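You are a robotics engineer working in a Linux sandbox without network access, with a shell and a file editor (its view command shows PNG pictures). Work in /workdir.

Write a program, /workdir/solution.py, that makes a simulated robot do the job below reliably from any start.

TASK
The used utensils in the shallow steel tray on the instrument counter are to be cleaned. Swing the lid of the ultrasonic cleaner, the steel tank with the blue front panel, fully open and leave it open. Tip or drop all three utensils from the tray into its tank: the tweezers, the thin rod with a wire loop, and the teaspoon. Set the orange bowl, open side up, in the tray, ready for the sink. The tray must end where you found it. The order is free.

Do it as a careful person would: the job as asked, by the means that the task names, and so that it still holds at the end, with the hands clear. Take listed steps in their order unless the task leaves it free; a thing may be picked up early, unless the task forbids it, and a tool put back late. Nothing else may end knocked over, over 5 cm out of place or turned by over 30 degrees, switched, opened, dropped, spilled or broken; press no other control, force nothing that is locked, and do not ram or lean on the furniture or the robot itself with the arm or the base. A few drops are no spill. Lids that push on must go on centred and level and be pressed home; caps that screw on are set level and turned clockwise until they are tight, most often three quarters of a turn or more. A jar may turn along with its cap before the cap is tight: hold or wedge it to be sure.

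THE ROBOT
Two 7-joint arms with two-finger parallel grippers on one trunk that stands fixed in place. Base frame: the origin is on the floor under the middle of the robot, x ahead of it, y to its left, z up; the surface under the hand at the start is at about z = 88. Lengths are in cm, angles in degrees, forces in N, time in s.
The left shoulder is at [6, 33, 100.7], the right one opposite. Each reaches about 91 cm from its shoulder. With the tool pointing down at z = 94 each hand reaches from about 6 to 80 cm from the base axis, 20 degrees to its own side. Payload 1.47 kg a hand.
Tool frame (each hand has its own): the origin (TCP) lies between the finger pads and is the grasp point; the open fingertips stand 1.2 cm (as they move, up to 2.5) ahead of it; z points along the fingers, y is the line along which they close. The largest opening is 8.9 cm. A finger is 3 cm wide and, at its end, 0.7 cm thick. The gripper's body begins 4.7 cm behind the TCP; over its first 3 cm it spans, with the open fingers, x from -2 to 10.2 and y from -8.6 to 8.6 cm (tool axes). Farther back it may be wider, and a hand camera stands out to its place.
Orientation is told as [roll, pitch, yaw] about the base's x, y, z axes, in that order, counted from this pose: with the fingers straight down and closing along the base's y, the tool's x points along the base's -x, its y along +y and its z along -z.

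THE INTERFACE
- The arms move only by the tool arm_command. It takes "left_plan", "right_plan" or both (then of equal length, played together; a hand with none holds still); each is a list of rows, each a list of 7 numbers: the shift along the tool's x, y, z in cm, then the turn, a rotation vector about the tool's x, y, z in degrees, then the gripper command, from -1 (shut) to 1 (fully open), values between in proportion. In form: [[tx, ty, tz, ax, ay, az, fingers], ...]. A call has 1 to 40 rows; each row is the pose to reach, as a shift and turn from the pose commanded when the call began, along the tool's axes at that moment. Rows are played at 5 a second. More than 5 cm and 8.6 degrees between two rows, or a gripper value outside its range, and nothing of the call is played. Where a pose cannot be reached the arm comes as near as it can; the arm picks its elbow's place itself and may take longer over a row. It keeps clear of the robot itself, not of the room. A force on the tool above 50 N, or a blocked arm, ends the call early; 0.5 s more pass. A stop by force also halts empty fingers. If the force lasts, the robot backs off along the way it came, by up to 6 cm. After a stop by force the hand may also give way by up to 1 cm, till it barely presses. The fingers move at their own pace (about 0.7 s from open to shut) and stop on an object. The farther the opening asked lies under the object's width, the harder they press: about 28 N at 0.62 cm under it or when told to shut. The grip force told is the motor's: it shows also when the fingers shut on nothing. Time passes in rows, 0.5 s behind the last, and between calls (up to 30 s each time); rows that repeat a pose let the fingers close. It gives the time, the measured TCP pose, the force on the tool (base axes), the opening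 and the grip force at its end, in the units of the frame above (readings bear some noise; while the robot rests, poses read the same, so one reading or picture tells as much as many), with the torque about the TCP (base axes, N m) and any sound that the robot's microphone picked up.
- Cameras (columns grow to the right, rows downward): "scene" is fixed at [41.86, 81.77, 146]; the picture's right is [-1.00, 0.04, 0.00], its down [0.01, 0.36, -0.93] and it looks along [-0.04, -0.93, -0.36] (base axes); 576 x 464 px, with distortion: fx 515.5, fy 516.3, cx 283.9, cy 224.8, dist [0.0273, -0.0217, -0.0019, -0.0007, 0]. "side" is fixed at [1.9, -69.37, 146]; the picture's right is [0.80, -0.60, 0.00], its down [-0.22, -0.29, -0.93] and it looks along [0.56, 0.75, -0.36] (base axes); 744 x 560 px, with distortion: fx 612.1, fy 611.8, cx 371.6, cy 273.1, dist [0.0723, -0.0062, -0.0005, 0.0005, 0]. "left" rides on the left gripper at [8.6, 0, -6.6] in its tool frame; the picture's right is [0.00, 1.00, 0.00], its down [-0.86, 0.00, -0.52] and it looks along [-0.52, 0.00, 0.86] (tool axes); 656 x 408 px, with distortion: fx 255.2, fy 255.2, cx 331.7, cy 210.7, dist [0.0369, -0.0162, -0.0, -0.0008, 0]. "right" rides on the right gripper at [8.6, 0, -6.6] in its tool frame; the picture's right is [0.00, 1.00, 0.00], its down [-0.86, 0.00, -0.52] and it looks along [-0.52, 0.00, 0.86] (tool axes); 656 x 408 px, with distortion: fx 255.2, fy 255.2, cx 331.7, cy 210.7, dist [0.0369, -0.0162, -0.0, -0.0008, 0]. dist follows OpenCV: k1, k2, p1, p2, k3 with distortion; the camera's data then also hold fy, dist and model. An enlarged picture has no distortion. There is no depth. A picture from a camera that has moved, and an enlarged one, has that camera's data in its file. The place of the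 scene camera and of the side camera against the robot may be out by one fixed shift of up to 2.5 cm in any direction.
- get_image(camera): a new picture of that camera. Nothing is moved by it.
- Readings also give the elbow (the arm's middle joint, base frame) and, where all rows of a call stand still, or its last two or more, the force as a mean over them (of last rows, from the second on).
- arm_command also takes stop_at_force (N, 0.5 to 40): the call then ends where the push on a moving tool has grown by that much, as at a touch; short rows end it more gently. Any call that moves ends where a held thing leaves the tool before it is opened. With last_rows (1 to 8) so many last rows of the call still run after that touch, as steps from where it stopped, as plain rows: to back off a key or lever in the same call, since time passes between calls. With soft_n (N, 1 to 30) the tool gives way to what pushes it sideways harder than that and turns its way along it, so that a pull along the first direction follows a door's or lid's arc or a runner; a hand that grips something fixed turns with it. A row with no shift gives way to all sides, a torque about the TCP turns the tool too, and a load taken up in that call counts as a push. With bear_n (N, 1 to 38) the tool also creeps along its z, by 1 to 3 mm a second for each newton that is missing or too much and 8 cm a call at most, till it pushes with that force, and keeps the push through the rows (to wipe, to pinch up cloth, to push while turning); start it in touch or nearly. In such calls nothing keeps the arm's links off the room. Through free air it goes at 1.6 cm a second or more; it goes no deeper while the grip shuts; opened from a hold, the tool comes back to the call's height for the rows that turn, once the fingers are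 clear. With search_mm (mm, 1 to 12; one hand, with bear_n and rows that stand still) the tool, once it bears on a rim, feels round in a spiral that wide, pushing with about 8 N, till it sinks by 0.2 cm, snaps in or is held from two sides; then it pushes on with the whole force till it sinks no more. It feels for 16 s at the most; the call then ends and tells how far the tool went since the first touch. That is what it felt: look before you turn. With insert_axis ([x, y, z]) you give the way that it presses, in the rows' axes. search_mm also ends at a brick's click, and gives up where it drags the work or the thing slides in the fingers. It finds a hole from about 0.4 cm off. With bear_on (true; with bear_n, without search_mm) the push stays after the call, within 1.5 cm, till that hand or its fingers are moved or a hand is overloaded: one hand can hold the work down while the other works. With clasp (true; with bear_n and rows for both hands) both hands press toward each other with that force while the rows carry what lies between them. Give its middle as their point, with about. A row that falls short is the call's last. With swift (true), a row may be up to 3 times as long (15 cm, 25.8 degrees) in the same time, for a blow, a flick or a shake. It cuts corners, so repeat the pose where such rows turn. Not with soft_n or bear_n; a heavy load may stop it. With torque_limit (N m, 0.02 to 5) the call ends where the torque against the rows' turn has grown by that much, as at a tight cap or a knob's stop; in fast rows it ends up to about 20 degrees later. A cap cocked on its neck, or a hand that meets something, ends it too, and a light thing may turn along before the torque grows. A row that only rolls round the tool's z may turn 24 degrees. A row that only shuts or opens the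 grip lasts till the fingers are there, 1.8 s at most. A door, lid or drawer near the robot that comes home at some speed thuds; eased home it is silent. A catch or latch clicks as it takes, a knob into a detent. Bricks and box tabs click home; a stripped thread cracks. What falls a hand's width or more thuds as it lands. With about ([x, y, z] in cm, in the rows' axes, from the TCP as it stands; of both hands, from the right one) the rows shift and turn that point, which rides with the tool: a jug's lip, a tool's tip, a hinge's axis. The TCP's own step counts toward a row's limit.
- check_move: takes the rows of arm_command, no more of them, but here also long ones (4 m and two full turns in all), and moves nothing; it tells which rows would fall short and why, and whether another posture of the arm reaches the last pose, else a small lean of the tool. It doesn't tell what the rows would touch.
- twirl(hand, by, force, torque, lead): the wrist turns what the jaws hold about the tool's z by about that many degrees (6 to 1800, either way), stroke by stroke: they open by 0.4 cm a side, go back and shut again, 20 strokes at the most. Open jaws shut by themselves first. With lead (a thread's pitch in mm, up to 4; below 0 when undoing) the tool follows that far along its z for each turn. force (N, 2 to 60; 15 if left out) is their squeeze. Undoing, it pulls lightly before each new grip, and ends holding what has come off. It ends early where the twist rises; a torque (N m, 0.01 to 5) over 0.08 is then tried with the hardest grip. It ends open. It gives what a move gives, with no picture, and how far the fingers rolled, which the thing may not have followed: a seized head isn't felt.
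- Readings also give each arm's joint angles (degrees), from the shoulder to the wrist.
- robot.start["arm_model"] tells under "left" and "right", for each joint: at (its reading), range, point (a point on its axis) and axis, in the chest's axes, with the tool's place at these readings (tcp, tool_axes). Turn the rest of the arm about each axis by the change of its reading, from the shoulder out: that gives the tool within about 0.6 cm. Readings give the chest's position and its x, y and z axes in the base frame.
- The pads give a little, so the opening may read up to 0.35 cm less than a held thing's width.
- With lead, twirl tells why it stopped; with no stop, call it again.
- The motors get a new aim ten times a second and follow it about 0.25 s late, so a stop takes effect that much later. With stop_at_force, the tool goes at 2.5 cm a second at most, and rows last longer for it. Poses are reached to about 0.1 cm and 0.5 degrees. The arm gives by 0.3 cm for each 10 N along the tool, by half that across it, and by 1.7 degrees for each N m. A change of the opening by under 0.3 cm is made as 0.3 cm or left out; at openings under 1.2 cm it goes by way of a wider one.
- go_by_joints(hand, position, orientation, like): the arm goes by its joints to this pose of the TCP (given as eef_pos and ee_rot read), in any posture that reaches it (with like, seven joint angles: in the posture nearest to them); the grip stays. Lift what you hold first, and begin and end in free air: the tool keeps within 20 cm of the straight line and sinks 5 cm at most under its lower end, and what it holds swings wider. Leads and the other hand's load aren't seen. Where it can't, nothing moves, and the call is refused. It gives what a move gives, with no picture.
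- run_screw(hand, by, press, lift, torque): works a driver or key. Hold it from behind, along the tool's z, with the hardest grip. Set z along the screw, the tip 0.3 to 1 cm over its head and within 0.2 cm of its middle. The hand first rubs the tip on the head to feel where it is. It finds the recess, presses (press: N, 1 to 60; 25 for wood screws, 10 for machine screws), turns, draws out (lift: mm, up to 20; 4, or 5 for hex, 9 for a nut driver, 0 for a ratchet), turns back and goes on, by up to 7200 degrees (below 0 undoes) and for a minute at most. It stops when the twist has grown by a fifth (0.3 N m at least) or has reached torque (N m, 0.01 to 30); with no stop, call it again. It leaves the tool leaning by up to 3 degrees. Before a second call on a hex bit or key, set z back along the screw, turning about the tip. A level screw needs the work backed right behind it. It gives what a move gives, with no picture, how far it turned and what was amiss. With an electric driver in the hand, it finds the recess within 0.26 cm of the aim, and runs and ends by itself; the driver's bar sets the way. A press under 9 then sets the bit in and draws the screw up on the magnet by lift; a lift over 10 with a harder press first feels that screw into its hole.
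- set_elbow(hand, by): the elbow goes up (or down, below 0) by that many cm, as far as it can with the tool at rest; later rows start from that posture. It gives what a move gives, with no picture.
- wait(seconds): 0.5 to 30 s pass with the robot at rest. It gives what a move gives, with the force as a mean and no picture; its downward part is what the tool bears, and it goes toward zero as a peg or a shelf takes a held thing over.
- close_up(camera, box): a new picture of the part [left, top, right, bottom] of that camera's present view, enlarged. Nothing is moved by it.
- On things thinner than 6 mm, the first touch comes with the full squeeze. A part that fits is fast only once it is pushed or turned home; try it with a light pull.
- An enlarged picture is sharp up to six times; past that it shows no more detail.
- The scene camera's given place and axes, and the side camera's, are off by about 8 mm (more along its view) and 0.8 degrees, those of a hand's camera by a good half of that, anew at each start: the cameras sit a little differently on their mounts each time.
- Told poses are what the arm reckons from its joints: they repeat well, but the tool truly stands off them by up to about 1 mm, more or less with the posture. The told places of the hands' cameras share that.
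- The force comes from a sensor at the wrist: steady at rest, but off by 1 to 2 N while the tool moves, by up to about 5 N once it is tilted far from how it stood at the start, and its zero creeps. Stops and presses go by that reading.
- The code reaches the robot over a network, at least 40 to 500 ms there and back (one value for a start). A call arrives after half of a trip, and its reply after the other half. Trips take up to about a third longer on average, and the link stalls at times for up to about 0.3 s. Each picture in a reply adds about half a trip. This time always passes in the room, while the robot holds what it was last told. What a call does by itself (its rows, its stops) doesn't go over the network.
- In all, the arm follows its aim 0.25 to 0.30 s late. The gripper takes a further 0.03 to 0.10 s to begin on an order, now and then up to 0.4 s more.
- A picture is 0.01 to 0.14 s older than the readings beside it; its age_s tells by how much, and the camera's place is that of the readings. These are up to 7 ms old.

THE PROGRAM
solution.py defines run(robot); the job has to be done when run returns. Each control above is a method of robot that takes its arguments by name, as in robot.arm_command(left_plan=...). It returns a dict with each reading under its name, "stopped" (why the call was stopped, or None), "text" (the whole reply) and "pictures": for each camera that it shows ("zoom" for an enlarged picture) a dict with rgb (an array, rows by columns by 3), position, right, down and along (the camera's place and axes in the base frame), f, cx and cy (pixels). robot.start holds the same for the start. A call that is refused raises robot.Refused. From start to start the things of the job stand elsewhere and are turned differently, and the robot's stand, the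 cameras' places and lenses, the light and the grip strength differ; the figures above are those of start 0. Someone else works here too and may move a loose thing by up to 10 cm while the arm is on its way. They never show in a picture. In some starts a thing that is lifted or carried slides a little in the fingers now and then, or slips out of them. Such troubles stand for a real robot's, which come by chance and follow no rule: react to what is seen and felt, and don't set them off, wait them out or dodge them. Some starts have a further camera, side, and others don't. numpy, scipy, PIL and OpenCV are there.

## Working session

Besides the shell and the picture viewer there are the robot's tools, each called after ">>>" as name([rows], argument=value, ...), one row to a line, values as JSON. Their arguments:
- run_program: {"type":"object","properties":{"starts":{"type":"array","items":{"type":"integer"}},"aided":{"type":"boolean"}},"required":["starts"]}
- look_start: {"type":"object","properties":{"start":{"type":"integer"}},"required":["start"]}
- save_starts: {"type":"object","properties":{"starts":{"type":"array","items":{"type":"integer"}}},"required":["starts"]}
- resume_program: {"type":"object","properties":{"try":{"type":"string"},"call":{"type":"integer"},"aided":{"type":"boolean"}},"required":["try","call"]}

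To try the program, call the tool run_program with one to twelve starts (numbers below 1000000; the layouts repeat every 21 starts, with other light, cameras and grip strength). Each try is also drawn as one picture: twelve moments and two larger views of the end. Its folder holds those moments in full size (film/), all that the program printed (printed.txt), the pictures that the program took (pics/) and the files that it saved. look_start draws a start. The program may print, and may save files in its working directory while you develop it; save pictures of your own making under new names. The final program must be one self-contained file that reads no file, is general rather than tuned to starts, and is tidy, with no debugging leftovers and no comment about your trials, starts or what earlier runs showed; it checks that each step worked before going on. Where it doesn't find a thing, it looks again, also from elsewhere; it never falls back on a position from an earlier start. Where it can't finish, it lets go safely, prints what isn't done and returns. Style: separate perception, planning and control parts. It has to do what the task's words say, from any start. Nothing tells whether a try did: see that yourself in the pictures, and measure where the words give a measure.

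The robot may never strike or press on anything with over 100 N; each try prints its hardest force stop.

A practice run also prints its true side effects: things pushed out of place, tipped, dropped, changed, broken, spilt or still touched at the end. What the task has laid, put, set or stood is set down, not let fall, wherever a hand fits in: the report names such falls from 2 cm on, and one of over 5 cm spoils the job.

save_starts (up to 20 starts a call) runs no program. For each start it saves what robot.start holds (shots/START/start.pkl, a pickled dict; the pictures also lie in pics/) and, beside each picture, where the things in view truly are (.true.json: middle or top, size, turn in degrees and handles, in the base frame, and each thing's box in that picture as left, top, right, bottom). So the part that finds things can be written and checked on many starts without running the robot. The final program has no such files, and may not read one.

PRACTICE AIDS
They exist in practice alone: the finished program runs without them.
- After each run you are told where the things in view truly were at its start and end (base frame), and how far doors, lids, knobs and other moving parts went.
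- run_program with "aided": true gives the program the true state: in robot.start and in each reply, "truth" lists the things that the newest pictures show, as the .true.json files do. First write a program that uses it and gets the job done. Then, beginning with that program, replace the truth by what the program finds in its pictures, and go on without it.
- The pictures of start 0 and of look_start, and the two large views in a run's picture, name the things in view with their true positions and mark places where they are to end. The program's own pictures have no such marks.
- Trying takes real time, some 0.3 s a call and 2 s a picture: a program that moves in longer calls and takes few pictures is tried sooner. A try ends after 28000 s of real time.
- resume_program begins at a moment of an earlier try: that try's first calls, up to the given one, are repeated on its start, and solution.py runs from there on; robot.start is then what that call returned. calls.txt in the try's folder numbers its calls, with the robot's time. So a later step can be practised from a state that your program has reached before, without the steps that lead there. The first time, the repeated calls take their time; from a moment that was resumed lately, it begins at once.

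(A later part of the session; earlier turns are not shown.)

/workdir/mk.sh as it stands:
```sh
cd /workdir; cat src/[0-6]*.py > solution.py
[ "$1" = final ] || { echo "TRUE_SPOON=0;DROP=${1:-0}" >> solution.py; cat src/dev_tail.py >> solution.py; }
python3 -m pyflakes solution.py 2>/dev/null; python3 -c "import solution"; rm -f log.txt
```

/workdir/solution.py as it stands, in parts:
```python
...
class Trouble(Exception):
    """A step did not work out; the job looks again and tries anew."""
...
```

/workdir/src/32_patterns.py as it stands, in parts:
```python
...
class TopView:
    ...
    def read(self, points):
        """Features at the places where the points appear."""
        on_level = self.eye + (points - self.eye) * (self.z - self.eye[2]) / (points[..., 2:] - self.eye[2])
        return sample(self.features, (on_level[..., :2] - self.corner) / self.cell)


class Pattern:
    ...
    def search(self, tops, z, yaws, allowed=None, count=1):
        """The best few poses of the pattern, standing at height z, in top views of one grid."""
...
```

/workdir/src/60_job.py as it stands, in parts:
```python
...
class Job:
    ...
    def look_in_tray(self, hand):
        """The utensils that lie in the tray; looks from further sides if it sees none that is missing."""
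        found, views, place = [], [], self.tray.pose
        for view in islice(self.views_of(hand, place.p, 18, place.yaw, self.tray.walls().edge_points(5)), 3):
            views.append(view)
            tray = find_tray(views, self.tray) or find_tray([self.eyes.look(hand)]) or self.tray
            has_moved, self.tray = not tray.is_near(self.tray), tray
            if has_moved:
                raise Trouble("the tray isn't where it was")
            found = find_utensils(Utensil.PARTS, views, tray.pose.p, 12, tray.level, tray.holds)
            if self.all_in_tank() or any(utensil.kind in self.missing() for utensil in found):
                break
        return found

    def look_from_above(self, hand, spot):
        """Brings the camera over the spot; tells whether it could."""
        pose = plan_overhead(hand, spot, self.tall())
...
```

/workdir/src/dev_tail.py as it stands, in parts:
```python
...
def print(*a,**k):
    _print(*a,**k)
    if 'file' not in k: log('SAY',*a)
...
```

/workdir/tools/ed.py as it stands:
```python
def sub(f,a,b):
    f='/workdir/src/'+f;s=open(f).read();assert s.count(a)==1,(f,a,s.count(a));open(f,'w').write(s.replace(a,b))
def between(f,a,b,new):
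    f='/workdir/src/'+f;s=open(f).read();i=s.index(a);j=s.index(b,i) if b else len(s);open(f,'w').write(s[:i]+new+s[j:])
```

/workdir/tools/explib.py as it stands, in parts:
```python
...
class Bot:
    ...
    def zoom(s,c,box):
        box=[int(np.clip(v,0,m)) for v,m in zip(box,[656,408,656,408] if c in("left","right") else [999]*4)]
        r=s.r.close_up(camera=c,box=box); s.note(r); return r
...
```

```bash
cd /workdir; cat > /tmp/p2.py <<'EOF'
import glob,re,numpy as np,collections
# outcome of pinches by kind and lean, from all dev logs
C=collections.defaultdict(lambda:[0,0,0,0])
for f in sorted(glob.glob('/workdir/runs/*/log.txt')):
    r=int(f.split('/')[-2][:3])
    if r<10: continue
    L=open(f).read().split('\n')
    for i,l in enumerate(L):
        m=re.match(r"SEE follow_utensil \('(\w+)'",l)
        if not m: continue
        a=re.search(r'\] \[(-?\d+), (-?\d+), (-?\d+)\]',L[i+1]) or re.search(r'\] \[(-?\d+), (-?\d+), (-?\d+)\]',L[i+2])
        if not a: continue
        lean=round(np.hypot(int(a[1]),int(a[2])))
        lean=min((0,6,12,20,26,33),key=lambda x:abs(x-lean))
        out=0
        for l2 in L[i+1:]:
            if l2.startswith('SEE find_t') or 'DEV' in l2: break
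            if 'SAY' in l2:
                out=1 if 'missed' in l2 else 2 if 'came down' in l2 else 3;break
        C[m[1],lean][out]+=1
for k in sorted(C): print(k,C[k],'(ok, missed, came down, slip/other)')
EOF
python3 /tmp/p2.py
```

```text
('rod', 0) [43, 3, 0, 7] (ok, missed, came down, slip/other)
('rod', 6) [1, 0, 0, 0] (ok, missed, came down, slip/other)
('rod', 20) [16, 0, 0, 2] (ok, missed, came down, slip/other)
('teaspoon', 0) [6, 0, 0, 1] (ok, missed, came down, slip/other)
('teaspoon', 6) [2, 1, 1, 0] (ok, missed, came down, slip/other)
('teaspoon', 12) [11, 0, 1, 3] (ok, missed, came down, slip/other)
('teaspoon', 20) [24, 3, 0, 1] (ok, missed, came down, slip/other)
('teaspoon', 26) [21, 3, 0, 0] (ok, missed, came down, slip/other)
('teaspoon', 33) [0, 0, 1, 0] (ok, missed, came down, slip/other)
('tweezers', 0) [55, 0, 1, 1] (ok, missed, came down, slip/other)
('tweezers', 6) [9, 2, 1, 1] (ok, missed, came down, slip/other)
('tweezers', 12) [1, 0, 0, 0] (ok, missed, came down, slip/other)
```

```bash
cd /workdir; cat > /tmp/e4.py <<'EOF'
exec(open('/workdir/tools/ed.py').read())
sub('60_job.py','''                break
        return found

    def look_from_above''','''                break
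        if not views:
            raise Trouble("there is no place from which to look into the tray")
        return found

    def look_from_above''')
EOF
python3 /tmp/e4.py; sh mk.sh final; diff final_v1.py solution.py; grep -n '#' solution.py | grep -v '# ===\|# ----' ; grep -n 'debug\|open(\|truth\|pickle' solution.py; sed -n 1,28p solution.py; tail -45 solution.py
```

```text
1623a1624,1625
>         if not views:
>             raise Trouble("there is no place from which to look into the tray")
28:# Geometry
142:# Shapes of the robot and of the things
146:HEADROOM_Z = 151.0           # wall cabinets hang over the rear of the counter ...
147:CABINET_X = 47.0             # ... from about here on
150:ARM_SPAN = 64.8              # shoulder to wrist centre, stretched
213:    LID = (-16.5, -0.5, -13.0, 13.0, -0.4, 0.2)      # in the lid's frame, which sits on the hinge
277:    PROFILE = [(RADIUS, 5.22), (5.4, 3.8), (4.8, 2.0), (4.0, 0.7), (2.9, 0.0)]      # radius, height
322:# Perception
377:# Edges of one open finger in the tool frame; the finger lies to the same side of each.
383:MOUNT_SPREAD = np.array([0.3, 0.3, 0.6, 0.4, 0.4, 0.4])      # cm and degrees
577:KNOB_AHEAD = 5.0             # of the cleaner's middle
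686:UTENSIL_SCORE = {"tweezers": 0.56, "rod": 0.52, "teaspoon": 0.66}      # the least that counts as a find
726:BOWL_MISFIT = 0.45           # the most that its outline may be off, on average
846:# Planning
1039:POOR_PINCH = -0.6            # below this score a utensil is better drawn away from a wall first
1040:OVER_RIM = 2.6               # how high a utensil is carried over the tank's rim
1193:RIM_BITE = 2.0               # how far the fingertips reach down past the rim
1195:CARRY_HEIGHT = 4.0           # of the bowl's foot over the counter
1301:# Control
1391:# The job
1394:UTENSIL_WEIGHT = 1.2         # N; more than this in the fingers is not a utensil alone
1405:        self.in_tank = []                      # kinds of the utensils that are in the tank
1406:        self.failed_pinches = []               # poses at which the fingers caught no utensil
1407:        self.phantoms = []                     # utensils that a nearer look didn't bear out
1408:        self.slipped_at = None                 # where a utensil last left the fingers on its way
1409:        self.searches = 0                      # for a missing utensil, in vain
1511:            self.push_open(push.on(self.cleaner))
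1553:    def push_open(self, push):
"""Open the ultrasonic cleaner, drop the three utensils into it, and set the bowl in the tray.

Perception fits the things' shapes to pictures of the hand cameras, planning picks holds and routes
against those shapes, control moves the hands, and the job runs the steps and checks each of them.
Lengths are in cm, angles in degrees and forces in N.
"""

from collections import Counter
from contextlib import suppress
from functools import cached_property, lru_cache
from itertools import islice, product

import cv2
import numpy as np
from scipy import ndimage, optimize
from scipy.spatial.transform import Rotation


class Trouble(Exception):
    """A step did not work out; the job looks again and tries anew."""


class Dropped(Trouble):
    """A held thing has left the fingers."""


# ======================================================================================
# Geometry
            if not arms.holding(hand):
                raise Dropped("the bowl slipped out of the fingers")
        finally:
            if arms.holding(hand):
                floor = hold.pose(Pose([0, 0, COUNTER_Z])).p[2]
                with suppress(Dropped):
                    arms.feel(hand, [arms.pose(hand).at_height(floor - 0.5)], 2.5, 0.2)
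            self.bowl = Bowl(Pose((arms.pose(hand) * hold.on_bowl.inverse()).p).at_height(COUNTER_Z))
            self.let_go(hand, RIM_GAP)

    # ---- The whole -------------------------------------------------------------------

    def agenda(self):
        """The steps in their order: each with whether it is due, and how often it may fail."""
        found = self.cleaner and self.tray
        return [(self.survey, not found, 2),
                (self.open_lid, found and not self.lid_open, 6),
                (self.clear_utensil, self.lid_open and not self.all_in_tank() and self.searches < 2, 16),
                (self.check_tray, self.lid_open and not self.tray_empty, 2),
                (self.slide_tray_home, found and not self.tray.is_near(self.tray_home), 3),
                (self.set_bowl, self.lid_open and not self.bowl_set, 7)]

    def undone(self):
        faults = [("the lid isn't open", not self.lid_open),
                  ("not known to be in the tank: " + ", ".join(self.missing()), not self.all_in_tank()),
                  ("the tray isn't known to be empty", not self.tray_empty),
                  ("the bowl isn't in the tray", not self.bowl_set),
                  ("the tray isn't where it was found", self.tray and not self.tray.is_near(self.tray_home))]
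        return [fault for fault, applies in faults if applies]

    def do(self):
        while steps := [step for step, due, limit in self.agenda() if due and self.failures[step] < limit]:
            try:
                steps[0]()
            except Trouble as trouble:
                self.failures[steps[0]] += 1
                print(f"A step failed: {trouble}.")
        for hand in HANDS:
            with suppress(Trouble):
                self.park(hand)
        print("Not done: " + "; ".join(self.undone()) + "." if self.undone() else "Done.")


def run(robot):
    Job(robot).do()
```

>>> run_program(starts=[210,211,212,213,214,215,216,217,218,219,220], aided=false)

```text
start 210: the program ran to its end; ended at 228 s after 117 calls; force stops 0; side effects: none; picture: runs/028_start210/film.png
truly, at the start (base frame, cm): ultrasonic cleaner lid middle [57.9, -5.0, 106.5], turned to -0.0 degrees (shut 0.0, open 100.0); used tweezers middle [36.5, -5.0, 88.8], turned 93.0 degrees; ultrasonic cleaner middle [58.0, -5.0, 97.0], turned -90.0 degrees; used extractor middle [31.5, -5.0, 88.7], turned 93.0 degrees; teaspoon middle [29.5, -5.0, 89.1], turned 90.0 degrees; orange mask bowl middle [38.6, 15.1, 90.6], turned -147.0 degrees; used instrument tray middle [34.0, -5.0, 89.2], turned 90.0 degrees; ultrasonic cleaner start button middle [49.6, -14.0, 93.0], slid to -0.0 (shut 0.0, open 0.2); ultrasonic cleaner minutes dial middle [48.7, 3.0, 93.0], turned to 0.0 degrees (shut 0.0, open 120.0)
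truly, at the end (base frame, cm): ultrasonic cleaner lid middle [67.9, -5.0, 115.1], turned to 100.0 degrees (shut 0.0, open 100.0); used tweezers middle [59.6, -4.5, 97.8], turned 67.0 degrees; ultrasonic cleaner middle [58.0, -5.0, 97.0], turned -90.0 degrees; used extractor middle [57.2, -5.3, 98.3], turned 113.0 degrees; teaspoon middle [59.5, -5.9, 98.1], turned 109.0 degrees; orange mask bowl middle [33.9, -5.5, 91.0], turned -149.0 degrees; used instrument tray middle [34.0, -5.0, 89.2], turned 90.0 degrees; tweezers pouch middle [41.0, 39.0, 88.5], turned -90.0 degrees; pouch sealer seconds dial middle [49.5, 57.3, 93.8], turned to 0.0 degrees (shut 0.0, open 120.0); extractor pouch middle [41.0, 50.0, 88.5], turned -86.0 degrees; tap spout middle [70.7, -59.0, 113.0], turned to 0.0 degrees (shut 0.0, open 60.0); ultrasonic cleaner start button middle [49.6, -14.0, 93.0], slid to -0.0 (shut 0.0, open 0.2); disinfectant spray trigger middle [76.1, 37.0, 106.0], turned to -0.0 degrees (shut 0.0, open 20.0)
truly, parts that move: ultrasonic cleaner lid turns from 0 (shut) to 100 (open) degrees: -0 at the start, -0 to 100 on the way, 100 at the end; ultrasonic cleaner start button slides from 0 (shut) to 2 (open) mm: -0 at the start, -0 to -0 on the way, -0 at the end; ultrasonic cleaner minutes dial turns from 0 (shut) to 120 (open) degrees: 0 at the start, 0 to 0 on the way, 0 at the end; pouch sealer seconds dial turns from 0 (shut) to 120 (open) degrees: 0 at the start, 0 to 0 on the way, 0 at the end; disinfectant spray trigger turns from 0 (shut) to 20 (open) degrees: -0 at the start, -0 to -0 on the way, -0 at the end; tap spout turns from 0 (shut) to 60 (open) degrees: 0 at the start, 0 to 0 on the way, 0 at the end; instrument counter tray door turns from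 0 (shut) to 100 (open) degrees: 0 at the start, 0 to 0 on the way, 0 at the end; instrument counter pouch top drawer slides from 0 (shut) to 368 (open) mm: 0 at the start, 0 to 0 on the way, 0 at the end
Done.

start 211: the program ran to its end; ended at 258 s after 116 calls; force stops 0; side effects: none; picture: runs/028_start211/film.png
truly, at the start (base frame, cm): ultrasonic cleaner lid middle [61.7, -8.7, 106.5], turned to -0.0 degrees (shut 0.0, open 100.0); used tweezers middle [41.5, -5.0, 88.8], turned 93.0 degrees; ultrasonic cleaner middle [61.8, -8.7, 97.0], turned -97.0 degrees; used extractor middle [36.5, -5.0, 88.7], turned 93.0 degrees; teaspoon middle [34.5, -5.0, 89.1], turned 90.0 degrees; orange mask bowl middle [35.1, 15.5, 90.6], turned 46.0 degrees; used instrument tray middle [39.0, -5.0, 89.2], turned 90.0 degrees; ultrasonic cleaner minutes dial middle [53.4, 0.3, 93.0], turned to 0.0 degrees (shut 0.0, open 120.0)
truly, at the end (base frame, cm): ultrasonic cleaner lid middle [71.7, -9.8, 115.1], turned to 100.0 degrees (shut 0.0, open 100.0); used tweezers middle [62.6, -8.5, 97.8], turned 63.0 degrees; ultrasonic cleaner middle [61.8, -8.7, 97.0], turned -97.0 degrees; used extractor middle [62.1, -8.3, 98.5], turned 152.0 degrees; teaspoon middle [63.9, -8.7, 98.1], turned 119.0 degrees; orange mask bowl middle [38.8, -5.3, 91.0], turned 45.0 degrees; used instrument tray middle [39.0, -5.0, 89.2], turned 90.0 degrees; tweezers pouch middle [46.0, 39.0, 88.5], turned -90.0 degrees; extractor pouch middle [46.0, 50.0, 88.5], turned -86.0 degrees; pouch sealer seconds dial middle [54.5, 57.3, 93.8], turned to 0.0 degrees (shut 0.0, open 120.0); ultrasonic cleaner start button middle [52.4, -16.7, 93.0], slid to -0.0 (shut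 0.0, open 0.2)
truly, parts that move: ultrasonic cleaner lid turns from 0 (shut) to 100 (open) degrees: -0 at the start, -0 to 100 on the way, 100 at the end; ultrasonic cleaner minutes dial turns from 0 (shut) to 120 (open) degrees: 0 at the start, 0 to 0 on the way, 0 at the end; ultrasonic cleaner start button slides from 0 (shut) to 2 (open) mm: -0 at the start, -0 to -0 on the way, -0 at the end; pouch sealer seconds dial turns from 0 (shut) to 120 (open) degrees: 0 at the start, 0 to 0 on the way, 0 at the end; disinfectant spray trigger turns from 0 (shut) to 20 (open) degrees: -0 at the start, -0 to -0 on the way, -0 at the end; instrument counter tray door turns from 0 (shut) to 100 (open) degrees: 0 at the start, 0 to 0 on the way, 0 at the end
Done.

start 212: the program ran to its end; ended at 235 s after 117 calls; force stops 0; side effects: none; picture: runs/028_start212/film.png
truly, at the start (base frame, cm): ultrasonic cleaner lid middle [57.6, -2.3, 106.5], turned to -0.0 degrees (shut 0.0, open 100.0); used tweezers middle [36.5, -5.0, 88.8], turned 93.0 degrees; ultrasonic cleaner middle [57.7, -2.3, 97.0], turned -82.0 degrees; used extractor middle [31.5, -5.0, 88.7], turned 93.0 degrees; teaspoon middle [29.5, -5.0, 89.1], turned 90.0 degrees; orange mask bowl middle [32.8, 16.6, 90.6], turned -11.0 degrees; used instrument tray middle [34.0, -5.0, 89.2], turned 90.0 degrees; ultrasonic cleaner minutes dial middle [47.4, 4.4, 93.0], turned to 0.0 degrees (shut 0.0, open 120.0); ultrasonic cleaner start button middle [50.6, -12.3, 93.0], slid to -0.0 (shut 0.0, open 0.2)
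truly, at the end (base frame, cm): ultrasonic cleaner lid middle [67.6, -1.0, 115.1], turned to 100.0 degrees (shut 0.0, open 100.0); used tweezers middle [58.7, -1.7, 97.8], turned 104.0 degrees; ultrasonic cleaner middle [57.7, -2.3, 97.0], turned -82.0 degrees; used extractor middle [57.2, -3.2, 97.7], turned 94.0 degrees; teaspoon middle [57.2, -2.3, 98.1], turned 114.0 degrees; orange mask bowl middle [33.9, -5.4, 91.0], turned -13.0 degrees; used instrument tray middle [34.0, -5.0, 89.2], turned 90.0 degrees; tweezers pouch middle [41.0, 39.0, 88.5], turned -90.0 degrees; pouch sealer seconds dial middle [49.5, 57.3, 93.8], turned to 0.0 degrees (shut 0.0, open 120.0); extractor pouch middle [41.0, 50.0, 88.5], turned -86.0 degrees; tap spout middle [70.7, -59.0, 113.0], turned to 0.0 degrees (shut 0.0, open 60.0); ultrasonic cleaner start button middle [50.6, -12.3, 93.0], slid to -0.0 (shut 0.0, open 0.2); disinfectant spray trigger middle [76.1, 37.0, 106.0], turned to -0.0 degrees (shut 0.0, open 20.0)
truly, parts that move: ultrasonic cleaner lid turns from 0 (shut) to 100 (open) degrees: -0 at the start, -0 to 100 on the way, 100 at the end; ultrasonic cleaner minutes dial turns from 0 (shut) to 120 (open) degrees: 0 at the start, 0 to 0 on the way, 0 at the end; ultrasonic cleaner start button slides from 0 (shut) to 2 (open) mm: -0 at the start, -0 to -0 on the way, -0 at the end; pouch sealer seconds dial turns from 0 (shut) to 120 (open) degrees: 0 at the start, 0 to 0 on the way, 0 at the end; disinfectant spray trigger turns from 0 (shut) to 20 (open) degrees: -0 at the start, -0 to -0 on the way, -0 at the end; tap spout turns from 0 (shut) to 60 (open) degrees: 0 at the start, 0 to 0 on the way, 0 at the end; instrument counter tray door turns from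 0 (shut) to 100 (open) degrees: 0 at the start, 0 to 0 on the way, 0 at the end; instrument counter pouch top drawer slides from 0 (shut) to 368 (open) mm: 0 at the start, 0 to 0 on the way, 0 at the end
Done.

start 213: the program ran to its end; ended at 245 s after 116 calls; force stops 0; side effects: none; picture: runs/028_start213/film.png
truly, at the start (base frame, cm): ultrasonic cleaner lid middle [58.2, -0.2, 106.5], turned to -0.0 degrees (shut 0.0, open 100.0); used tweezers middle [36.5, -5.0, 88.8], turned 93.0 degrees; ultrasonic cleaner middle [58.2, -0.3, 97.0], turned -161.0 degrees; used extractor middle [31.5, -5.0, 88.7], turned 93.0 degrees; teaspoon middle [29.5, -5.0, 89.1], turned 90.0 degrees; orange mask bowl middle [40.7, 24.7, 90.6], turned -164.0 degrees; used instrument tray middle [34.0, -5.0, 89.2], turned 90.0 degrees; ultrasonic cleaner start button middle [46.9, 4.7, 93.0], slid to -0.0 (shut 0.0, open 0.2)
truly, at the end (base frame, cm): ultrasonic cleaner lid middle [61.5, -9.7, 115.1], turned to 100.0 degrees (shut 0.0, open 100.0); used tweezers middle [59.0, -1.9, 97.8], turned -146.0 degrees; ultrasonic cleaner middle [58.2, -0.3, 97.0], turned -161.0 degrees; used extractor middle [58.9, -1.0, 97.8], turned -146.0 degrees; teaspoon middle [57.6, 1.9, 98.1], turned -175.0 degrees; orange mask bowl middle [33.9, -5.2, 91.0], turned -166.0 degrees; used instrument tray middle [34.0, -5.0, 89.2], turned 90.0 degrees; tweezers pouch middle [41.0, 39.0, 88.5], turned -90.0 degrees; pouch sealer seconds dial middle [49.5, 57.3, 93.8], turned to 0.0 degrees (shut 0.0, open 120.0); extractor pouch middle [41.0, 50.0, 88.5], turned -86.0 degrees; tap spout middle [70.7, -59.0, 113.0], turned to 0.0 degrees (shut 0.0, open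 60.0); disinfectant spray trigger middle [76.1, 37.0, 106.0], turned to -0.0 degrees (shut 0.0, open 20.0)
truly, parts that move: ultrasonic cleaner lid turns from 0 (shut) to 100 (open) degrees: -0 at the start, -0 to 100 on the way, 100 at the end; ultrasonic cleaner start button slides from 0 (shut) to 2 (open) mm: -0 at the start, -0 to -0 on the way, -0 at the end; ultrasonic cleaner minutes dial turns from 0 (shut) to 120 (open) degrees: 0 at the start, 0 to 0 on the way, 0 at the end; tap spout turns from 0 (shut) to 60 (open) degrees: 0 at the start, 0 to 0 on the way, 0 at the end; pouch sealer seconds dial turns from 0 (shut) to 120 (open) degrees: 0 at the start, 0 to 0 on the way, 0 at the end; disinfectant spray trigger turns from 0 (shut) to 20 (open) degrees: -0 at the start, -0 to -0 on the way, -0 at the end; instrument counter tray door turns from 0 (shut) to 100 (open) degrees: 0 at the start, 0 to 0 on the way, 0 at the end; instrument counter pouch top drawer slides from 0 (shut) to 368 (open) mm: 0 at the start, 0 to 0 on the way, 0 at the end
Done.

start 214: the program ran to its end; ended at 252 s after 129 calls; force stops 0; side effects: none; picture: runs/028_start214/film.png
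truly, at the start (base frame, cm): ultrasonic cleaner lid middle [54.3, -7.5, 106.5], turned to -0.0 degrees (shut 0.0, open 100.0); used tweezers middle [36.5, 0.0, 88.8], turned 93.0 degrees; ultrasonic cleaner middle [54.4, -7.5, 97.0], turned -103.0 degrees; used extractor middle [31.5, 0.0, 88.7], turned 93.0 degrees; teaspoon middle [29.5, 0.0, 89.1], turned 90.0 degrees; orange mask bowl middle [40.2, 22.2, 90.6], turned 53.0 degrees; used instrument tray middle [34.0, 0.0, 89.2], turned 90.0 degrees; ultrasonic cleaner start button middle [44.1, -14.3, 93.0], slid to -0.0 (shut 0.0, open 0.2); ultrasonic cleaner minutes dial middle [47.2, 2.4, 93.0], turned to 0.0 degrees (shut 0.0, open 120.0)
truly, at the end (base frame, cm): ultrasonic cleaner lid middle [64.1, -9.8, 115.1], turned to 100.0 degrees (shut 0.0, open 100.0); used tweezers middle [50.7, -5.6, 97.8], turned 89.0 degrees; ultrasonic cleaner middle [54.4, -7.5, 97.0], turned -103.0 degrees; used extractor middle [53.3, -7.1, 97.7], turned 76.0 degrees; teaspoon middle [56.1, -8.1, 98.1], turned 59.0 degrees; orange mask bowl middle [33.8, -0.3, 91.0], turned 52.0 degrees; used instrument tray middle [34.1, 0.0, 89.2], turned 90.0 degrees; tweezers pouch middle [41.0, 44.0, 88.5], turned -90.0 degrees; tap spout middle [70.7, -54.0, 113.0], turned to 0.0 degrees (shut 0.0, open 60.0); ultrasonic cleaner start button middle [44.1, -14.3, 93.0], slid to -0.0 (shut 0.0, open 0.2); extractor pouch middle [41.0, 55.0, 88.5], turned -86.0 degrees; pouch sealer seconds dial middle [49.5, 62.3, 93.8], turned to 0.0 degrees (shut 0.0, open 120.0); measuring jug middle [64.6, 25.6, 95.5], turned -170.0 degrees; disinfectant spray trigger middle [76.1, 42.0, 106.0], turned to -0.0 degrees (shut 0.0, open 20.0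)
truly, parts that move: ultrasonic cleaner lid turns from 0 (shut) to 100 (open) degrees: -0 at the start, -0 to 100 on the way, 100 at the end; ultrasonic cleaner start button slides from 0 (shut) to 2 (open) mm: -0 at the start, -0 to -0 on the way, -0 at the end; ultrasonic cleaner minutes dial turns from 0 (shut) to 120 (open) degrees: 0 at the start, 0 to 0 on the way, 0 at the end; tap spout turns from 0 (shut) to 60 (open) degrees: 0 at the start, 0 to 0 on the way, 0 at the end; pouch sealer seconds dial turns from 0 (shut) to 120 (open) degrees: 0 at the start, 0 to 0 on the way, 0 at the end; disinfectant spray trigger turns from 0 (shut) to 20 (open) degrees: -0 at the start, -0 to -0 on the way, -0 at the end; instrument counter tray door turns from 0 (shut) to 100 (open) degrees: 0 at the start, 0 to 0 on the way, 0 at the end; instrument counter pouch top drawer slides from 0 (shut) to 368 (open) mm: 0 at the start, 0 to 0 on the way, 0 at the end
Done.

start 215: the program ran to its end; ended at 237 s after 116 calls; force stops 0; side effects: none; picture: runs/028_start215/film.png
truly, at the start (base frame, cm): ultrasonic cleaner lid middle [58.8, -2.5, 106.5], turned to -0.0 degrees (shut 0.0, open 100.0); used tweezers middle [36.5, -5.0, 88.8], turned 93.0 degrees; ultrasonic cleaner middle [58.8, -2.6, 97.0], turned -176.0 degrees; used extractor middle [31.5, -5.0, 88.7], turned 93.0 degrees; teaspoon middle [29.5, -5.0, 89.1], turned 90.0 degrees; orange mask bowl middle [37.2, 20.3, 90.6], turned -113.0 degrees; used instrument tray middle [34.0, -5.0, 89.2], turned 90.0 degrees; ultrasonic cleaner start button middle [49.3, 5.2, 93.0], slid to -0.0 (shut 0.0, open 0.2)
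truly, at the end (base frame, cm): ultrasonic cleaner lid middle [59.5, -12.5, 115.1], turned to 100.0 degrees (shut 0.0, open 100.0); used tweezers middle [58.8, -2.7, 97.8], turned -176.0 degrees; ultrasonic cleaner middle [58.8, -2.6, 97.0], turned -176.0 degrees; used extractor middle [57.9, -1.9, 97.7], turned 2.0 degrees; teaspoon middle [62.8, -0.1, 98.1], turned -177.0 degrees; orange mask bowl middle [33.7, -5.1, 91.0], turned -112.0 degrees; used instrument tray middle [34.0, -5.0, 89.2], turned 90.0 degrees; tweezers pouch middle [41.0, 39.0, 88.5], turned -90.0 degrees; tap spout middle [70.7, -59.0, 113.0], turned to 0.0 degrees (shut 0.0, open 60.0); disinfectant spray trigger middle [76.1, 37.0, 106.0], turned to -0.0 degrees (shut 0.0, open 20.0)
truly, parts that move: ultrasonic cleaner lid turns from 0 (shut) to 100 (open) degrees: -0 at the start, -0 to 100 on the way, 100 at the end; ultrasonic cleaner start button slides from 0 (shut) to 2 (open) mm: -0 at the start, -0 to -0 on the way, -0 at the end; tap spout turns from 0 (shut) to 60 (open) degrees: 0 at the start, 0 to 0 on the way, 0 at the end; pouch sealer seconds dial turns from 0 (shut) to 120 (open) degrees: 0 at the start, 0 to 0 on the way, 0 at the end; disinfectant spray trigger turns from 0 (shut) to 20 (open) degrees: -0 at the start, -0 to -0 on the way, -0 at the end; ultrasonic cleaner minutes dial turns from 0 (shut) to 120 (open) degrees: 0 at the start, 0 to 0 on the way, 0 at the end
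Done.

start 216: the program ran to its end; ended at 263 s after 117 calls; force stops 0; side effects: none; picture: runs/028_start216/film.png
truly, at the start (base frame, cm): ultrasonic cleaner lid middle [57.3, -4.4, 106.5], turned to -0.0 degrees (shut 0.0, open 100.0); used tweezers middle [41.5, -5.0, 88.8], turned 93.0 degrees; ultrasonic cleaner middle [57.4, -4.4, 97.0], turned -93.0 degrees; used extractor middle [36.5, -5.0, 88.7], turned 93.0 degrees; teaspoon middle [34.5, -5.0, 89.1], turned 90.0 degrees; orange mask bowl middle [40.9, 22.1, 90.6], turned 116.0 degrees; used instrument tray middle [39.0, -5.0, 89.2], turned 90.0 degrees; ultrasonic cleaner minutes dial middle [48.5, 4.0, 93.0], turned to 0.0 degrees (shut 0.0, open 120.0); ultrasonic cleaner start button middle [48.6, -13.0, 93.0], slid to -0.0 (shut 0.0, open 0.2)
truly, at the end (base frame, cm): ultrasonic cleaner lid middle [67.3, -4.9, 115.1], turned to 100.0 degrees (shut 0.0, open 100.0); used tweezers middle [61.2, -5.1, 97.8], turned 60.0 degrees; ultrasonic cleaner middle [57.4, -4.4, 97.0], turned -93.0 degrees; used extractor middle [56.1, -5.2, 97.7], turned 83.0 degrees; teaspoon middle [59.4, -4.1, 98.2], turned 58.0 degrees; orange mask bowl middle [39.0, -5.2, 91.0], turned 113.0 degrees; used instrument tray middle [39.0, -5.0, 89.2], turned 90.0 degrees; tweezers pouch middle [46.0, 39.0, 88.5], turned -90.0 degrees; extractor pouch middle [46.0, 50.0, 88.5], turned -86.0 degrees; pouch sealer seconds dial middle [54.5, 57.3, 93.8], turned to 0.0 degrees (shut 0.0, open 120.0); ultrasonic cleaner start button middle [48.6, -13.0, 93.0], slid to -0.0 (shut 0.0, open 0.2)
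truly, parts that move: ultrasonic cleaner lid turns from 0 (shut) to 100 (open) degrees: -0 at the start, -0 to 100 on the way, 100 at the end; ultrasonic cleaner minutes dial turns from 0 (shut) to 120 (open) degrees: 0 at the start, 0 to 0 on the way, 0 at the end; ultrasonic cleaner start button slides from 0 (shut) to 2 (open) mm: -0 at the start, -0 to -0 on the way, -0 at the end; pouch sealer seconds dial turns from 0 (shut) to 120 (open) degrees: 0 at the start, 0 to 0 on the way, 0 at the end; instrument counter tray door turns from 0 (shut) to 100 (open) degrees: 0 at the start, 0 to 0 on the way, 0 at the end; instrument counter pouch top drawer slides from 0 (shut) to 368 (open) mm: 0 at the start, 0 to 0 on the way, 0 at the end; disinfectant spray trigger turns from 0 (shut) to 20 (open) degrees: -0 at the start, -0 to -0 on the way, -0 at the end; instrument counter pouch second drawer slides from 0 (shut) to 368 (open) mm: 0 at the start, 0 to 0 on the way, 0 at the end
Done.

start 217: the program ran to its end; ended at 253 s after 132 calls; force stops 0; side effects: none; picture: runs/028_start217/film.png
truly, at the start (base frame, cm): ultrasonic cleaner lid middle [51.6, -8.3, 106.5], turned to -0.0 degrees (shut 0.0, open 100.0); used tweezers middle [36.5, -5.0, 88.8], turned 93.0 degrees; ultrasonic cleaner middle [51.7, -8.3, 97.0], turned -91.0 degrees; used extractor middle [31.5, -5.0, 88.7], turned 93.0 degrees; teaspoon middle [29.5, -5.0, 89.1], turned 90.0 degrees; orange mask bowl middle [32.7, 20.6, 90.6], turned -151.0 degrees; used instrument tray middle [34.0, -5.0, 89.2], turned 90.0 degrees; ultrasonic cleaner start button middle [43.2, -17.2, 93.0], slid to -0.0 (shut 0.0, open 0.2); ultrasonic cleaner minutes dial middle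 [42.5, -0.2, 93.0], turned to 0.0 degrees (shut 0.0, open 120.0)
truly, at the end (base frame, cm): ultrasonic cleaner lid middle [61.6, -8.5, 115.1], turned to 100.0 degrees (shut 0.0, open 100.0); used tweezers middle [50.3, -8.0, 97.8], turned 72.0 degrees; ultrasonic cleaner middle [51.6, -8.3, 97.0], turned -91.0 degrees; used extractor middle [53.5, -8.9, 98.2], turned 139.0 degrees; teaspoon middle [50.7, -7.4, 98.7], turned 100.0 degrees; orange mask bowl middle [33.9, -5.3, 91.0], turned -155.0 degrees; used instrument tray middle [34.0, -5.0, 89.2], turned 90.0 degrees; tweezers pouch middle [41.0, 39.0, 88.5], turned -90.0 degrees; ultrasonic cleaner start button middle [43.1, -17.2, 93.0], slid to -0.0 (shut 0.0, open 0.2); pouch sealer seconds dial middle [49.5, 57.3, 93.8], turned to 0.0 degrees (shut 0.0, open 120.0); extractor pouch middle [41.0, 50.0, 88.5], turned -86.0 degrees; tap spout middle [70.7, -59.0, 113.0], turned to 0.0 degrees (shut 0.0, open 60.0); disinfectant spray trigger middle [76.1, 37.0, 106.0], turned to -0.0 degrees (shut 0.0, open 20.0)
truly, parts that move: ultrasonic cleaner lid turns from 0 (shut) to 100 (open) degrees: -0 at the start, -0 to 100 on the way, 100 at the end; ultrasonic cleaner start button slides from 0 (shut) to 2 (open) mm: -0 at the start, -0 to -0 on the way, -0 at the end; ultrasonic cleaner minutes dial turns from 0 (shut) to 120 (open) degrees: 0 at the start, 0 to 0 on the way, 0 at the end; pouch sealer seconds dial turns from 0 (shut) to 120 (open) degrees: 0 at the start, 0 to 0 on the way, 0 at the end; disinfectant spray trigger turns from 0 (shut) to 20 (open) degrees: -0 at the start, -0 to -0 on the way, -0 at the end; tap spout turns from 0 (shut) to 60 (open) degrees: 0 at the start, 0 to 0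 on the way, 0 at the end; instrument counter tray door turns from 0 (shut) to 100 (open) degrees: 0 at the start, 0 to 0 on the way, 0 at the end; instrument counter pouch top drawer slides from 0 (shut) to 368 (open) mm: 0 at the start, 0 to 0 on the way, 0 at the end
A step failed: the held thing slipped out of the fingers.
Done.

start 218: the program ran to its end; ended at 275 s after 127 calls; force stops 0; side effects: none; picture: runs/028_start218/film.png
truly, at the start (base frame, cm): ultrasonic cleaner lid middle [64.7, 2.5, 106.5], turned to -0.0 degrees (shut 0.0, open 100.0); used tweezers middle [41.5, -5.0, 88.8], turned 93.0 degrees; ultrasonic cleaner middle [64.7, 2.3, 97.0], turned -178.0 degrees; used extractor middle [36.5, -5.0, 88.7], turned 93.0 degrees; teaspoon middle [34.5, -5.0, 89.1], turned 90.0 degrees; orange mask bowl middle [40.9, 17.4, 90.6], turned -148.0 degrees; used instrument tray middle [39.0, -5.0, 89.2], turned 90.0 degrees
truly, at the end (base frame, cm): ultrasonic cleaner lid middle [65.0, -7.6, 115.1], turned to 100.0 degrees (shut 0.0, open 100.0); used tweezers middle [65.0, 3.0, 97.9], turned -160.0 degrees; ultrasonic cleaner middle [64.7, 2.3, 97.0], turned -178.0 degrees; used extractor middle [64.5, -1.9, 97.7], turned -8.0 degrees; teaspoon middle [65.1, 2.4, 98.5], turned 2.0 degrees; orange mask bowl middle [38.8, -5.4, 91.0], turned -150.0 degrees; used instrument tray middle [39.0, -5.0, 89.2], turned 90.0 degrees; tweezers pouch middle [46.0, 39.0, 88.5], turned -90.0 degrees; extractor pouch middle [46.0, 50.0, 88.5], turned -86.0 degrees; pouch sealer seconds dial middle [54.5, 57.3, 93.8], turned to 0.0 degrees (shut 0.0, open 120.0)
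truly, parts that move: ultrasonic cleaner lid turns from 0 (shut) to 100 (open) degrees: -0 at the start, -0 to 100 on the way, 100 at the end; ultrasonic cleaner start button slides from 0 (shut) to 2 (open) mm: -0 at the start, -0 to -0 on the way, -0 at the end; pouch sealer seconds dial turns from 0 (shut) to 120 (open) degrees: 0 at the start, 0 to 0 on the way, 0 at the end; ultrasonic cleaner minutes dial turns from 0 (shut) to 120 (open) degrees: 0 at the start, 0 to 0 on the way, 0 at the end; disinfectant spray trigger turns from 0 (shut) to 20 (open) degrees: -0 at the start, -0 to -0 on the way, -0 at the end
A step failed: a finger came down on something beside the teaspoon.
Done.

start 219: the program ran to its end; ended at 310 s after 132 calls; force stops 0; side effects: none; picture: runs/028_start219/film.png
truly, at the start (base frame, cm): ultrasonic cleaner lid middle [57.7, -16.5, 106.5], turned to -0.0 degrees (shut 0.0, open 100.0); used tweezers middle [36.5, -5.0, 88.8], turned 93.0 degrees; ultrasonic cleaner middle [57.8, -16.5, 97.0], turned -99.0 degrees; used extractor middle [31.5, -5.0, 88.7], turned 93.0 degrees; teaspoon middle [29.5, -5.0, 89.1], turned 90.0 degrees; orange mask bowl middle [44.6, 16.3, 90.6], turned 5.0 degrees; used instrument tray middle [34.0, -5.0, 89.2], turned 90.0 degrees; ultrasonic cleaner minutes dial middle [49.8, -7.1, 93.0], turned to 0.0 degrees (shut 0.0, open 120.0); ultrasonic cleaner start button middle [48.1, -24.1, 93.0], slid to -0.0 (shut 0.0, open 0.2)
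truly, at the end (base frame, cm): ultrasonic cleaner lid middle [67.6, -18.0, 115.1], turned to 100.0 degrees (shut 0.0, open 100.0); used tweezers middle [56.0, -16.1, 97.8], turned 92.0 degrees; ultrasonic cleaner middle [57.8, -16.5, 97.0], turned -99.0 degrees; used extractor middle [54.6, -15.9, 97.7], turned 91.0 degrees; teaspoon middle [58.4, -17.6, 98.1], turned 82.0 degrees; orange mask bowl middle [33.7, -5.2, 91.0], turned 4.0 degrees; used instrument tray middle [34.0, -5.0, 89.2], turned 90.0 degrees; ultrasonic cleaner start button middle [48.1, -24.1, 93.0], slid to -0.0 (shut 0.0, open 0.2); tweezers pouch middle [41.0, 39.0, 88.5], turned -90.0 degrees; pouch sealer seconds dial middle [49.5, 57.3, 93.8], turned to 0.0 degrees (shut 0.0, open 120.0); extractor pouch middle [41.0, 50.0, 88.5], turned -86.0 degrees; tap spout middle [70.7, -59.0, 113.0], turned to 0.0 degrees (shut 0.0, open 60.0); disinfectant spray trigger middle [76.1, 37.0, 106.0], turned to -0.0 degrees (shut 0.0, open 20.0)
truly, parts that move: ultrasonic cleaner lid turns from 0 (shut) to 100 (open) degrees: -0 at the start, -0 to 100 on the way, 100 at the end; ultrasonic cleaner minutes dial turns from 0 (shut) to 120 (open) degrees: 0 at the start, 0 to 0 on the way, 0 at the end; ultrasonic cleaner start button slides from 0 (shut) to 2 (open) mm: -0 at the start, -0 to -0 on the way, -0 at the end; tap spout turns from 0 (shut) to 60 (open) degrees: 0 at the start, 0 to 0 on the way, 0 at the end; pouch sealer seconds dial turns from 0 (shut) to 120 (open) degrees: 0 at the start, 0 to 0 on the way, 0 at the end; disinfectant spray trigger turns from 0 (shut) to 20 (open) degrees: -0 at the start, -0 to -0 on the way, -0 at the end; instrument counter tray door turns from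 0 (shut) to 100 (open) degrees: 0 at the start, 0 to 0 on the way, 0 at the end
A step failed: the fingers missed the rod.
Done.

start 220: the program ran to its end; ended at 258 s after 131 calls; force stops 0; side effects: none; picture: runs/028_start220/film.png
truly, at the start (base frame, cm): ultrasonic cleaner lid middle [55.7, -2.4, 106.5], turned to -0.0 degrees (shut 0.0, open 100.0); used tweezers middle [36.5, 0.0, 88.8], turned 93.0 degrees; ultrasonic cleaner middle [55.8, -2.4, 97.0], turned -91.0 degrees; used extractor middle [31.5, 0.0, 88.7], turned 93.0 degrees; teaspoon middle [29.5, 0.0, 89.1], turned 90.0 degrees; orange mask bowl middle [37.0, 25.5, 90.6], turned 51.0 degrees; used instrument tray middle [34.0, 0.0, 89.2], turned 90.0 degrees; ultrasonic cleaner minutes dial middle [46.7, 5.8, 93.0], turned to 0.0 degrees (shut 0.0, open 120.0)
truly, at the end (base frame, cm): ultrasonic cleaner lid middle [65.7, -2.6, 115.1], turned to 100.0 degrees (shut 0.0, open 100.0); used tweezers middle [56.2, -1.9, 97.8], turned 64.0 degrees; ultrasonic cleaner middle [55.8, -2.4, 97.0], turned -91.0 degrees; used extractor middle [57.9, -1.4, 98.5], turned 127.0 degrees; teaspoon middle [56.5, -1.0, 98.6], turned 87.0 degrees; orange mask bowl middle [34.1, -0.4, 91.0], turned 54.0 degrees; used instrument tray middle [34.0, 0.0, 89.2], turned 90.0 degrees; tweezers pouch middle [41.0, 44.0, 88.5], turned -90.0 degrees; tap spout middle [70.7, -54.0, 113.0], turned to 0.0 degrees (shut 0.0, open 60.0); ultrasonic cleaner start button middle [47.2, -11.2, 93.0], slid to -0.0 (shut 0.0, open 0.2); measuring jug middle [64.6, 25.6, 95.5], turned -170.0 degrees; disinfectant spray trigger middle [76.1, 42.0, 106.0], turned to -0.0 degrees (shut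 0.0, open 20.0)
truly, parts that move: ultrasonic cleaner lid turns from 0 (shut) to 100 (open) degrees: -0 at the start, -0 to 100 on the way, 100 at the end; ultrasonic cleaner minutes dial turns from 0 (shut) to 120 (open) degrees: 0 at the start, 0 to 0 on the way, 0 at the end; ultrasonic cleaner start button slides from 0 (shut) to 2 (open) mm: -0 at the start, -0 to -0 on the way, -0 at the end; pouch sealer seconds dial turns from 0 (shut) to 120 (open) degrees: 0 at the start, 0 to 0 on the way, 0 at the end; disinfectant spray trigger turns from 0 (shut) to 20 (open) degrees: -0 at the start, -0 to -0 on the way, -0 at the end; tap spout turns from 0 (shut) to 60 (open) degrees: 0 at the start, 0 to 0 on the way, 0 at the end; instrument counter tray door turns from 0 (shut) to 100 (open) degrees: 0 at the start, 0 to 0 on the way, 0 at the end; instrument counter pouch top drawer slides from 0 (shut) to 368 (open) mm: 0 at the start, 0 to 0 on the way, 0 at the end
A step failed: the held thing slipped out of the fingers.
Done.
```

```bash
cd /workdir; cmp solution.py runs/028_start220/solution.py && echo same; cp solution.py final_v2.py; for s in 214 217 220; do echo $s $(ls runs/028_start$s/pics/*.png | xargs -n1 basename | sed 's/.png//'); done
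python3 - <<'EOF'
from PIL import Image,ImageDraw
import glob
rows=[]
W=Image.new('RGB',(1500,3*260),'white');d=ImageDraw.Draw(W)
for r,s in enumerate((214,217,220)):
    fs=[f for f in sorted(glob.glob(f'/workdir/runs/028_start{s}/pics/*zoom.png'))]
    ims=[(f,Image.open(f)) for f in fs]
    ims=[(f,i) for f,i in ims if 0.6<i.width/i.height<1.7]
    x=0
    for f,i in ims[:7]:
        i.thumbnail((240,240));W.paste(i,(x,r*260+16));d.text((x,r*260+2),f'{s} '+f.split('/')[-1],fill='black');x+=i.width+4
W.save('/workdir/last_trays.png')
EOF
```

```text
same
214 000_left 000_right 000_scene 000_side 004_left 008_right 014_right 038_left 043_right 046_zoom 050_zoom 064_right 071_zoom 075_zoom 088_right 096_zoom 099_zoom 112_right 119_zoom 123_left 125_left 129_left 131_left 135_left 138_left 141_left 143_left 155_left 157_left
217 000_left 000_right 000_scene 000_side 004_left 007_right 014_left 038_left 043_right 045_zoom 049_zoom 064_zoom 068_zoom 081_right 088_zoom 092_zoom 105_right 112_zoom 115_zoom 128_right 135_zoom 139_left 141_left 145_left 147_left 158_left 160_left
220 000_left 000_right 000_scene 000_side 004_left 008_right 014_left 038_left 043_right 046_zoom 050_zoom 064_right 071_zoom 075_zoom 088_zoom 092_zoom 105_right 112_zoom 115_zoom 128_right 135_zoom 139_left 141_left 145_left 147_left 159_left 161_left
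```

View /workdir/runs/028_start220/film.png

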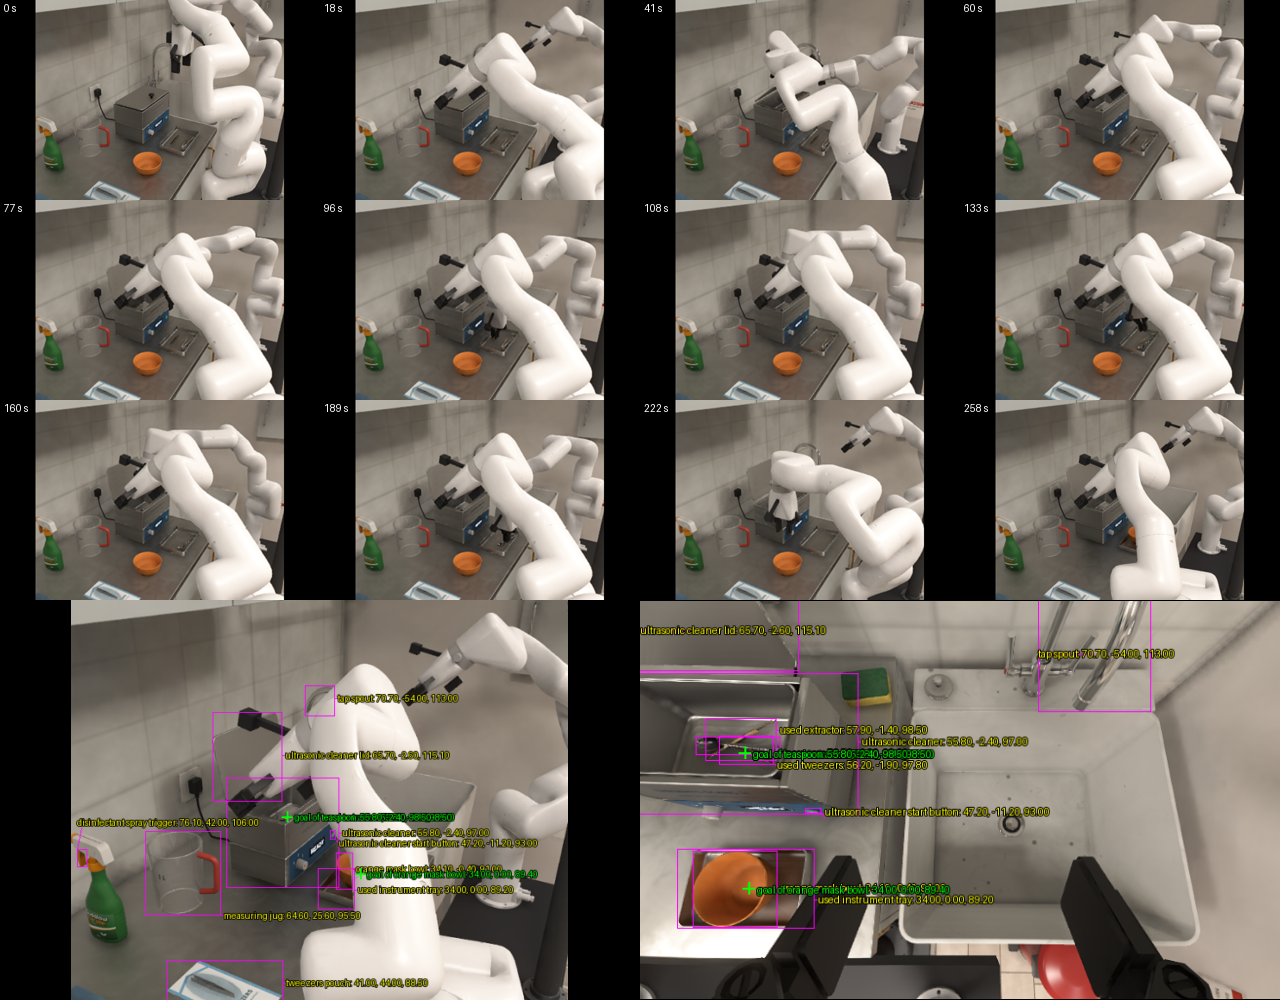

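```bash
cd /workdir; python3 - <<'EOF'
from PIL import Image,ImageDraw
L=[(217,'045_zoom'),(217,'064_zoom'),(220,'071_zoom'),(220,'088_zoom'),(214,'125_left'),(214,'131_left'),(214,'135_left'),(214,'138_left')]
W=Image.new('RGB',(1400,620),'white');d=ImageDraw.Draw(W)
for k,(s,n) in enumerate(L):
    i=Image.open(f'/workdir/runs/028_start{s}/pics/{n}.png');i.thumbnail((345,345 if k<4 else 240))
    x,y=k%4*350,k//4*370;W.paste(i,(x,y+16));d.text((x,y+2),f'{s} {n}',fill='black')
W.save('/workdir/last_trays.png')
EOF
```

```text
(no output)
```

View /workdir/last_trays.png

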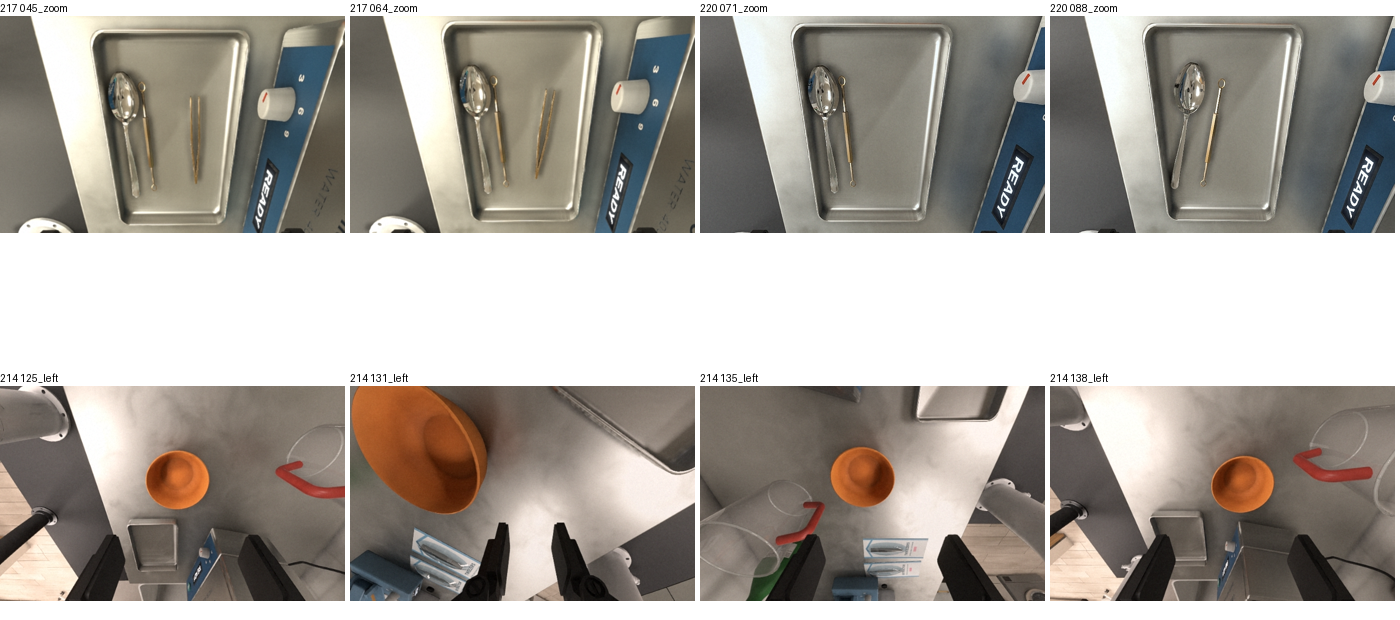

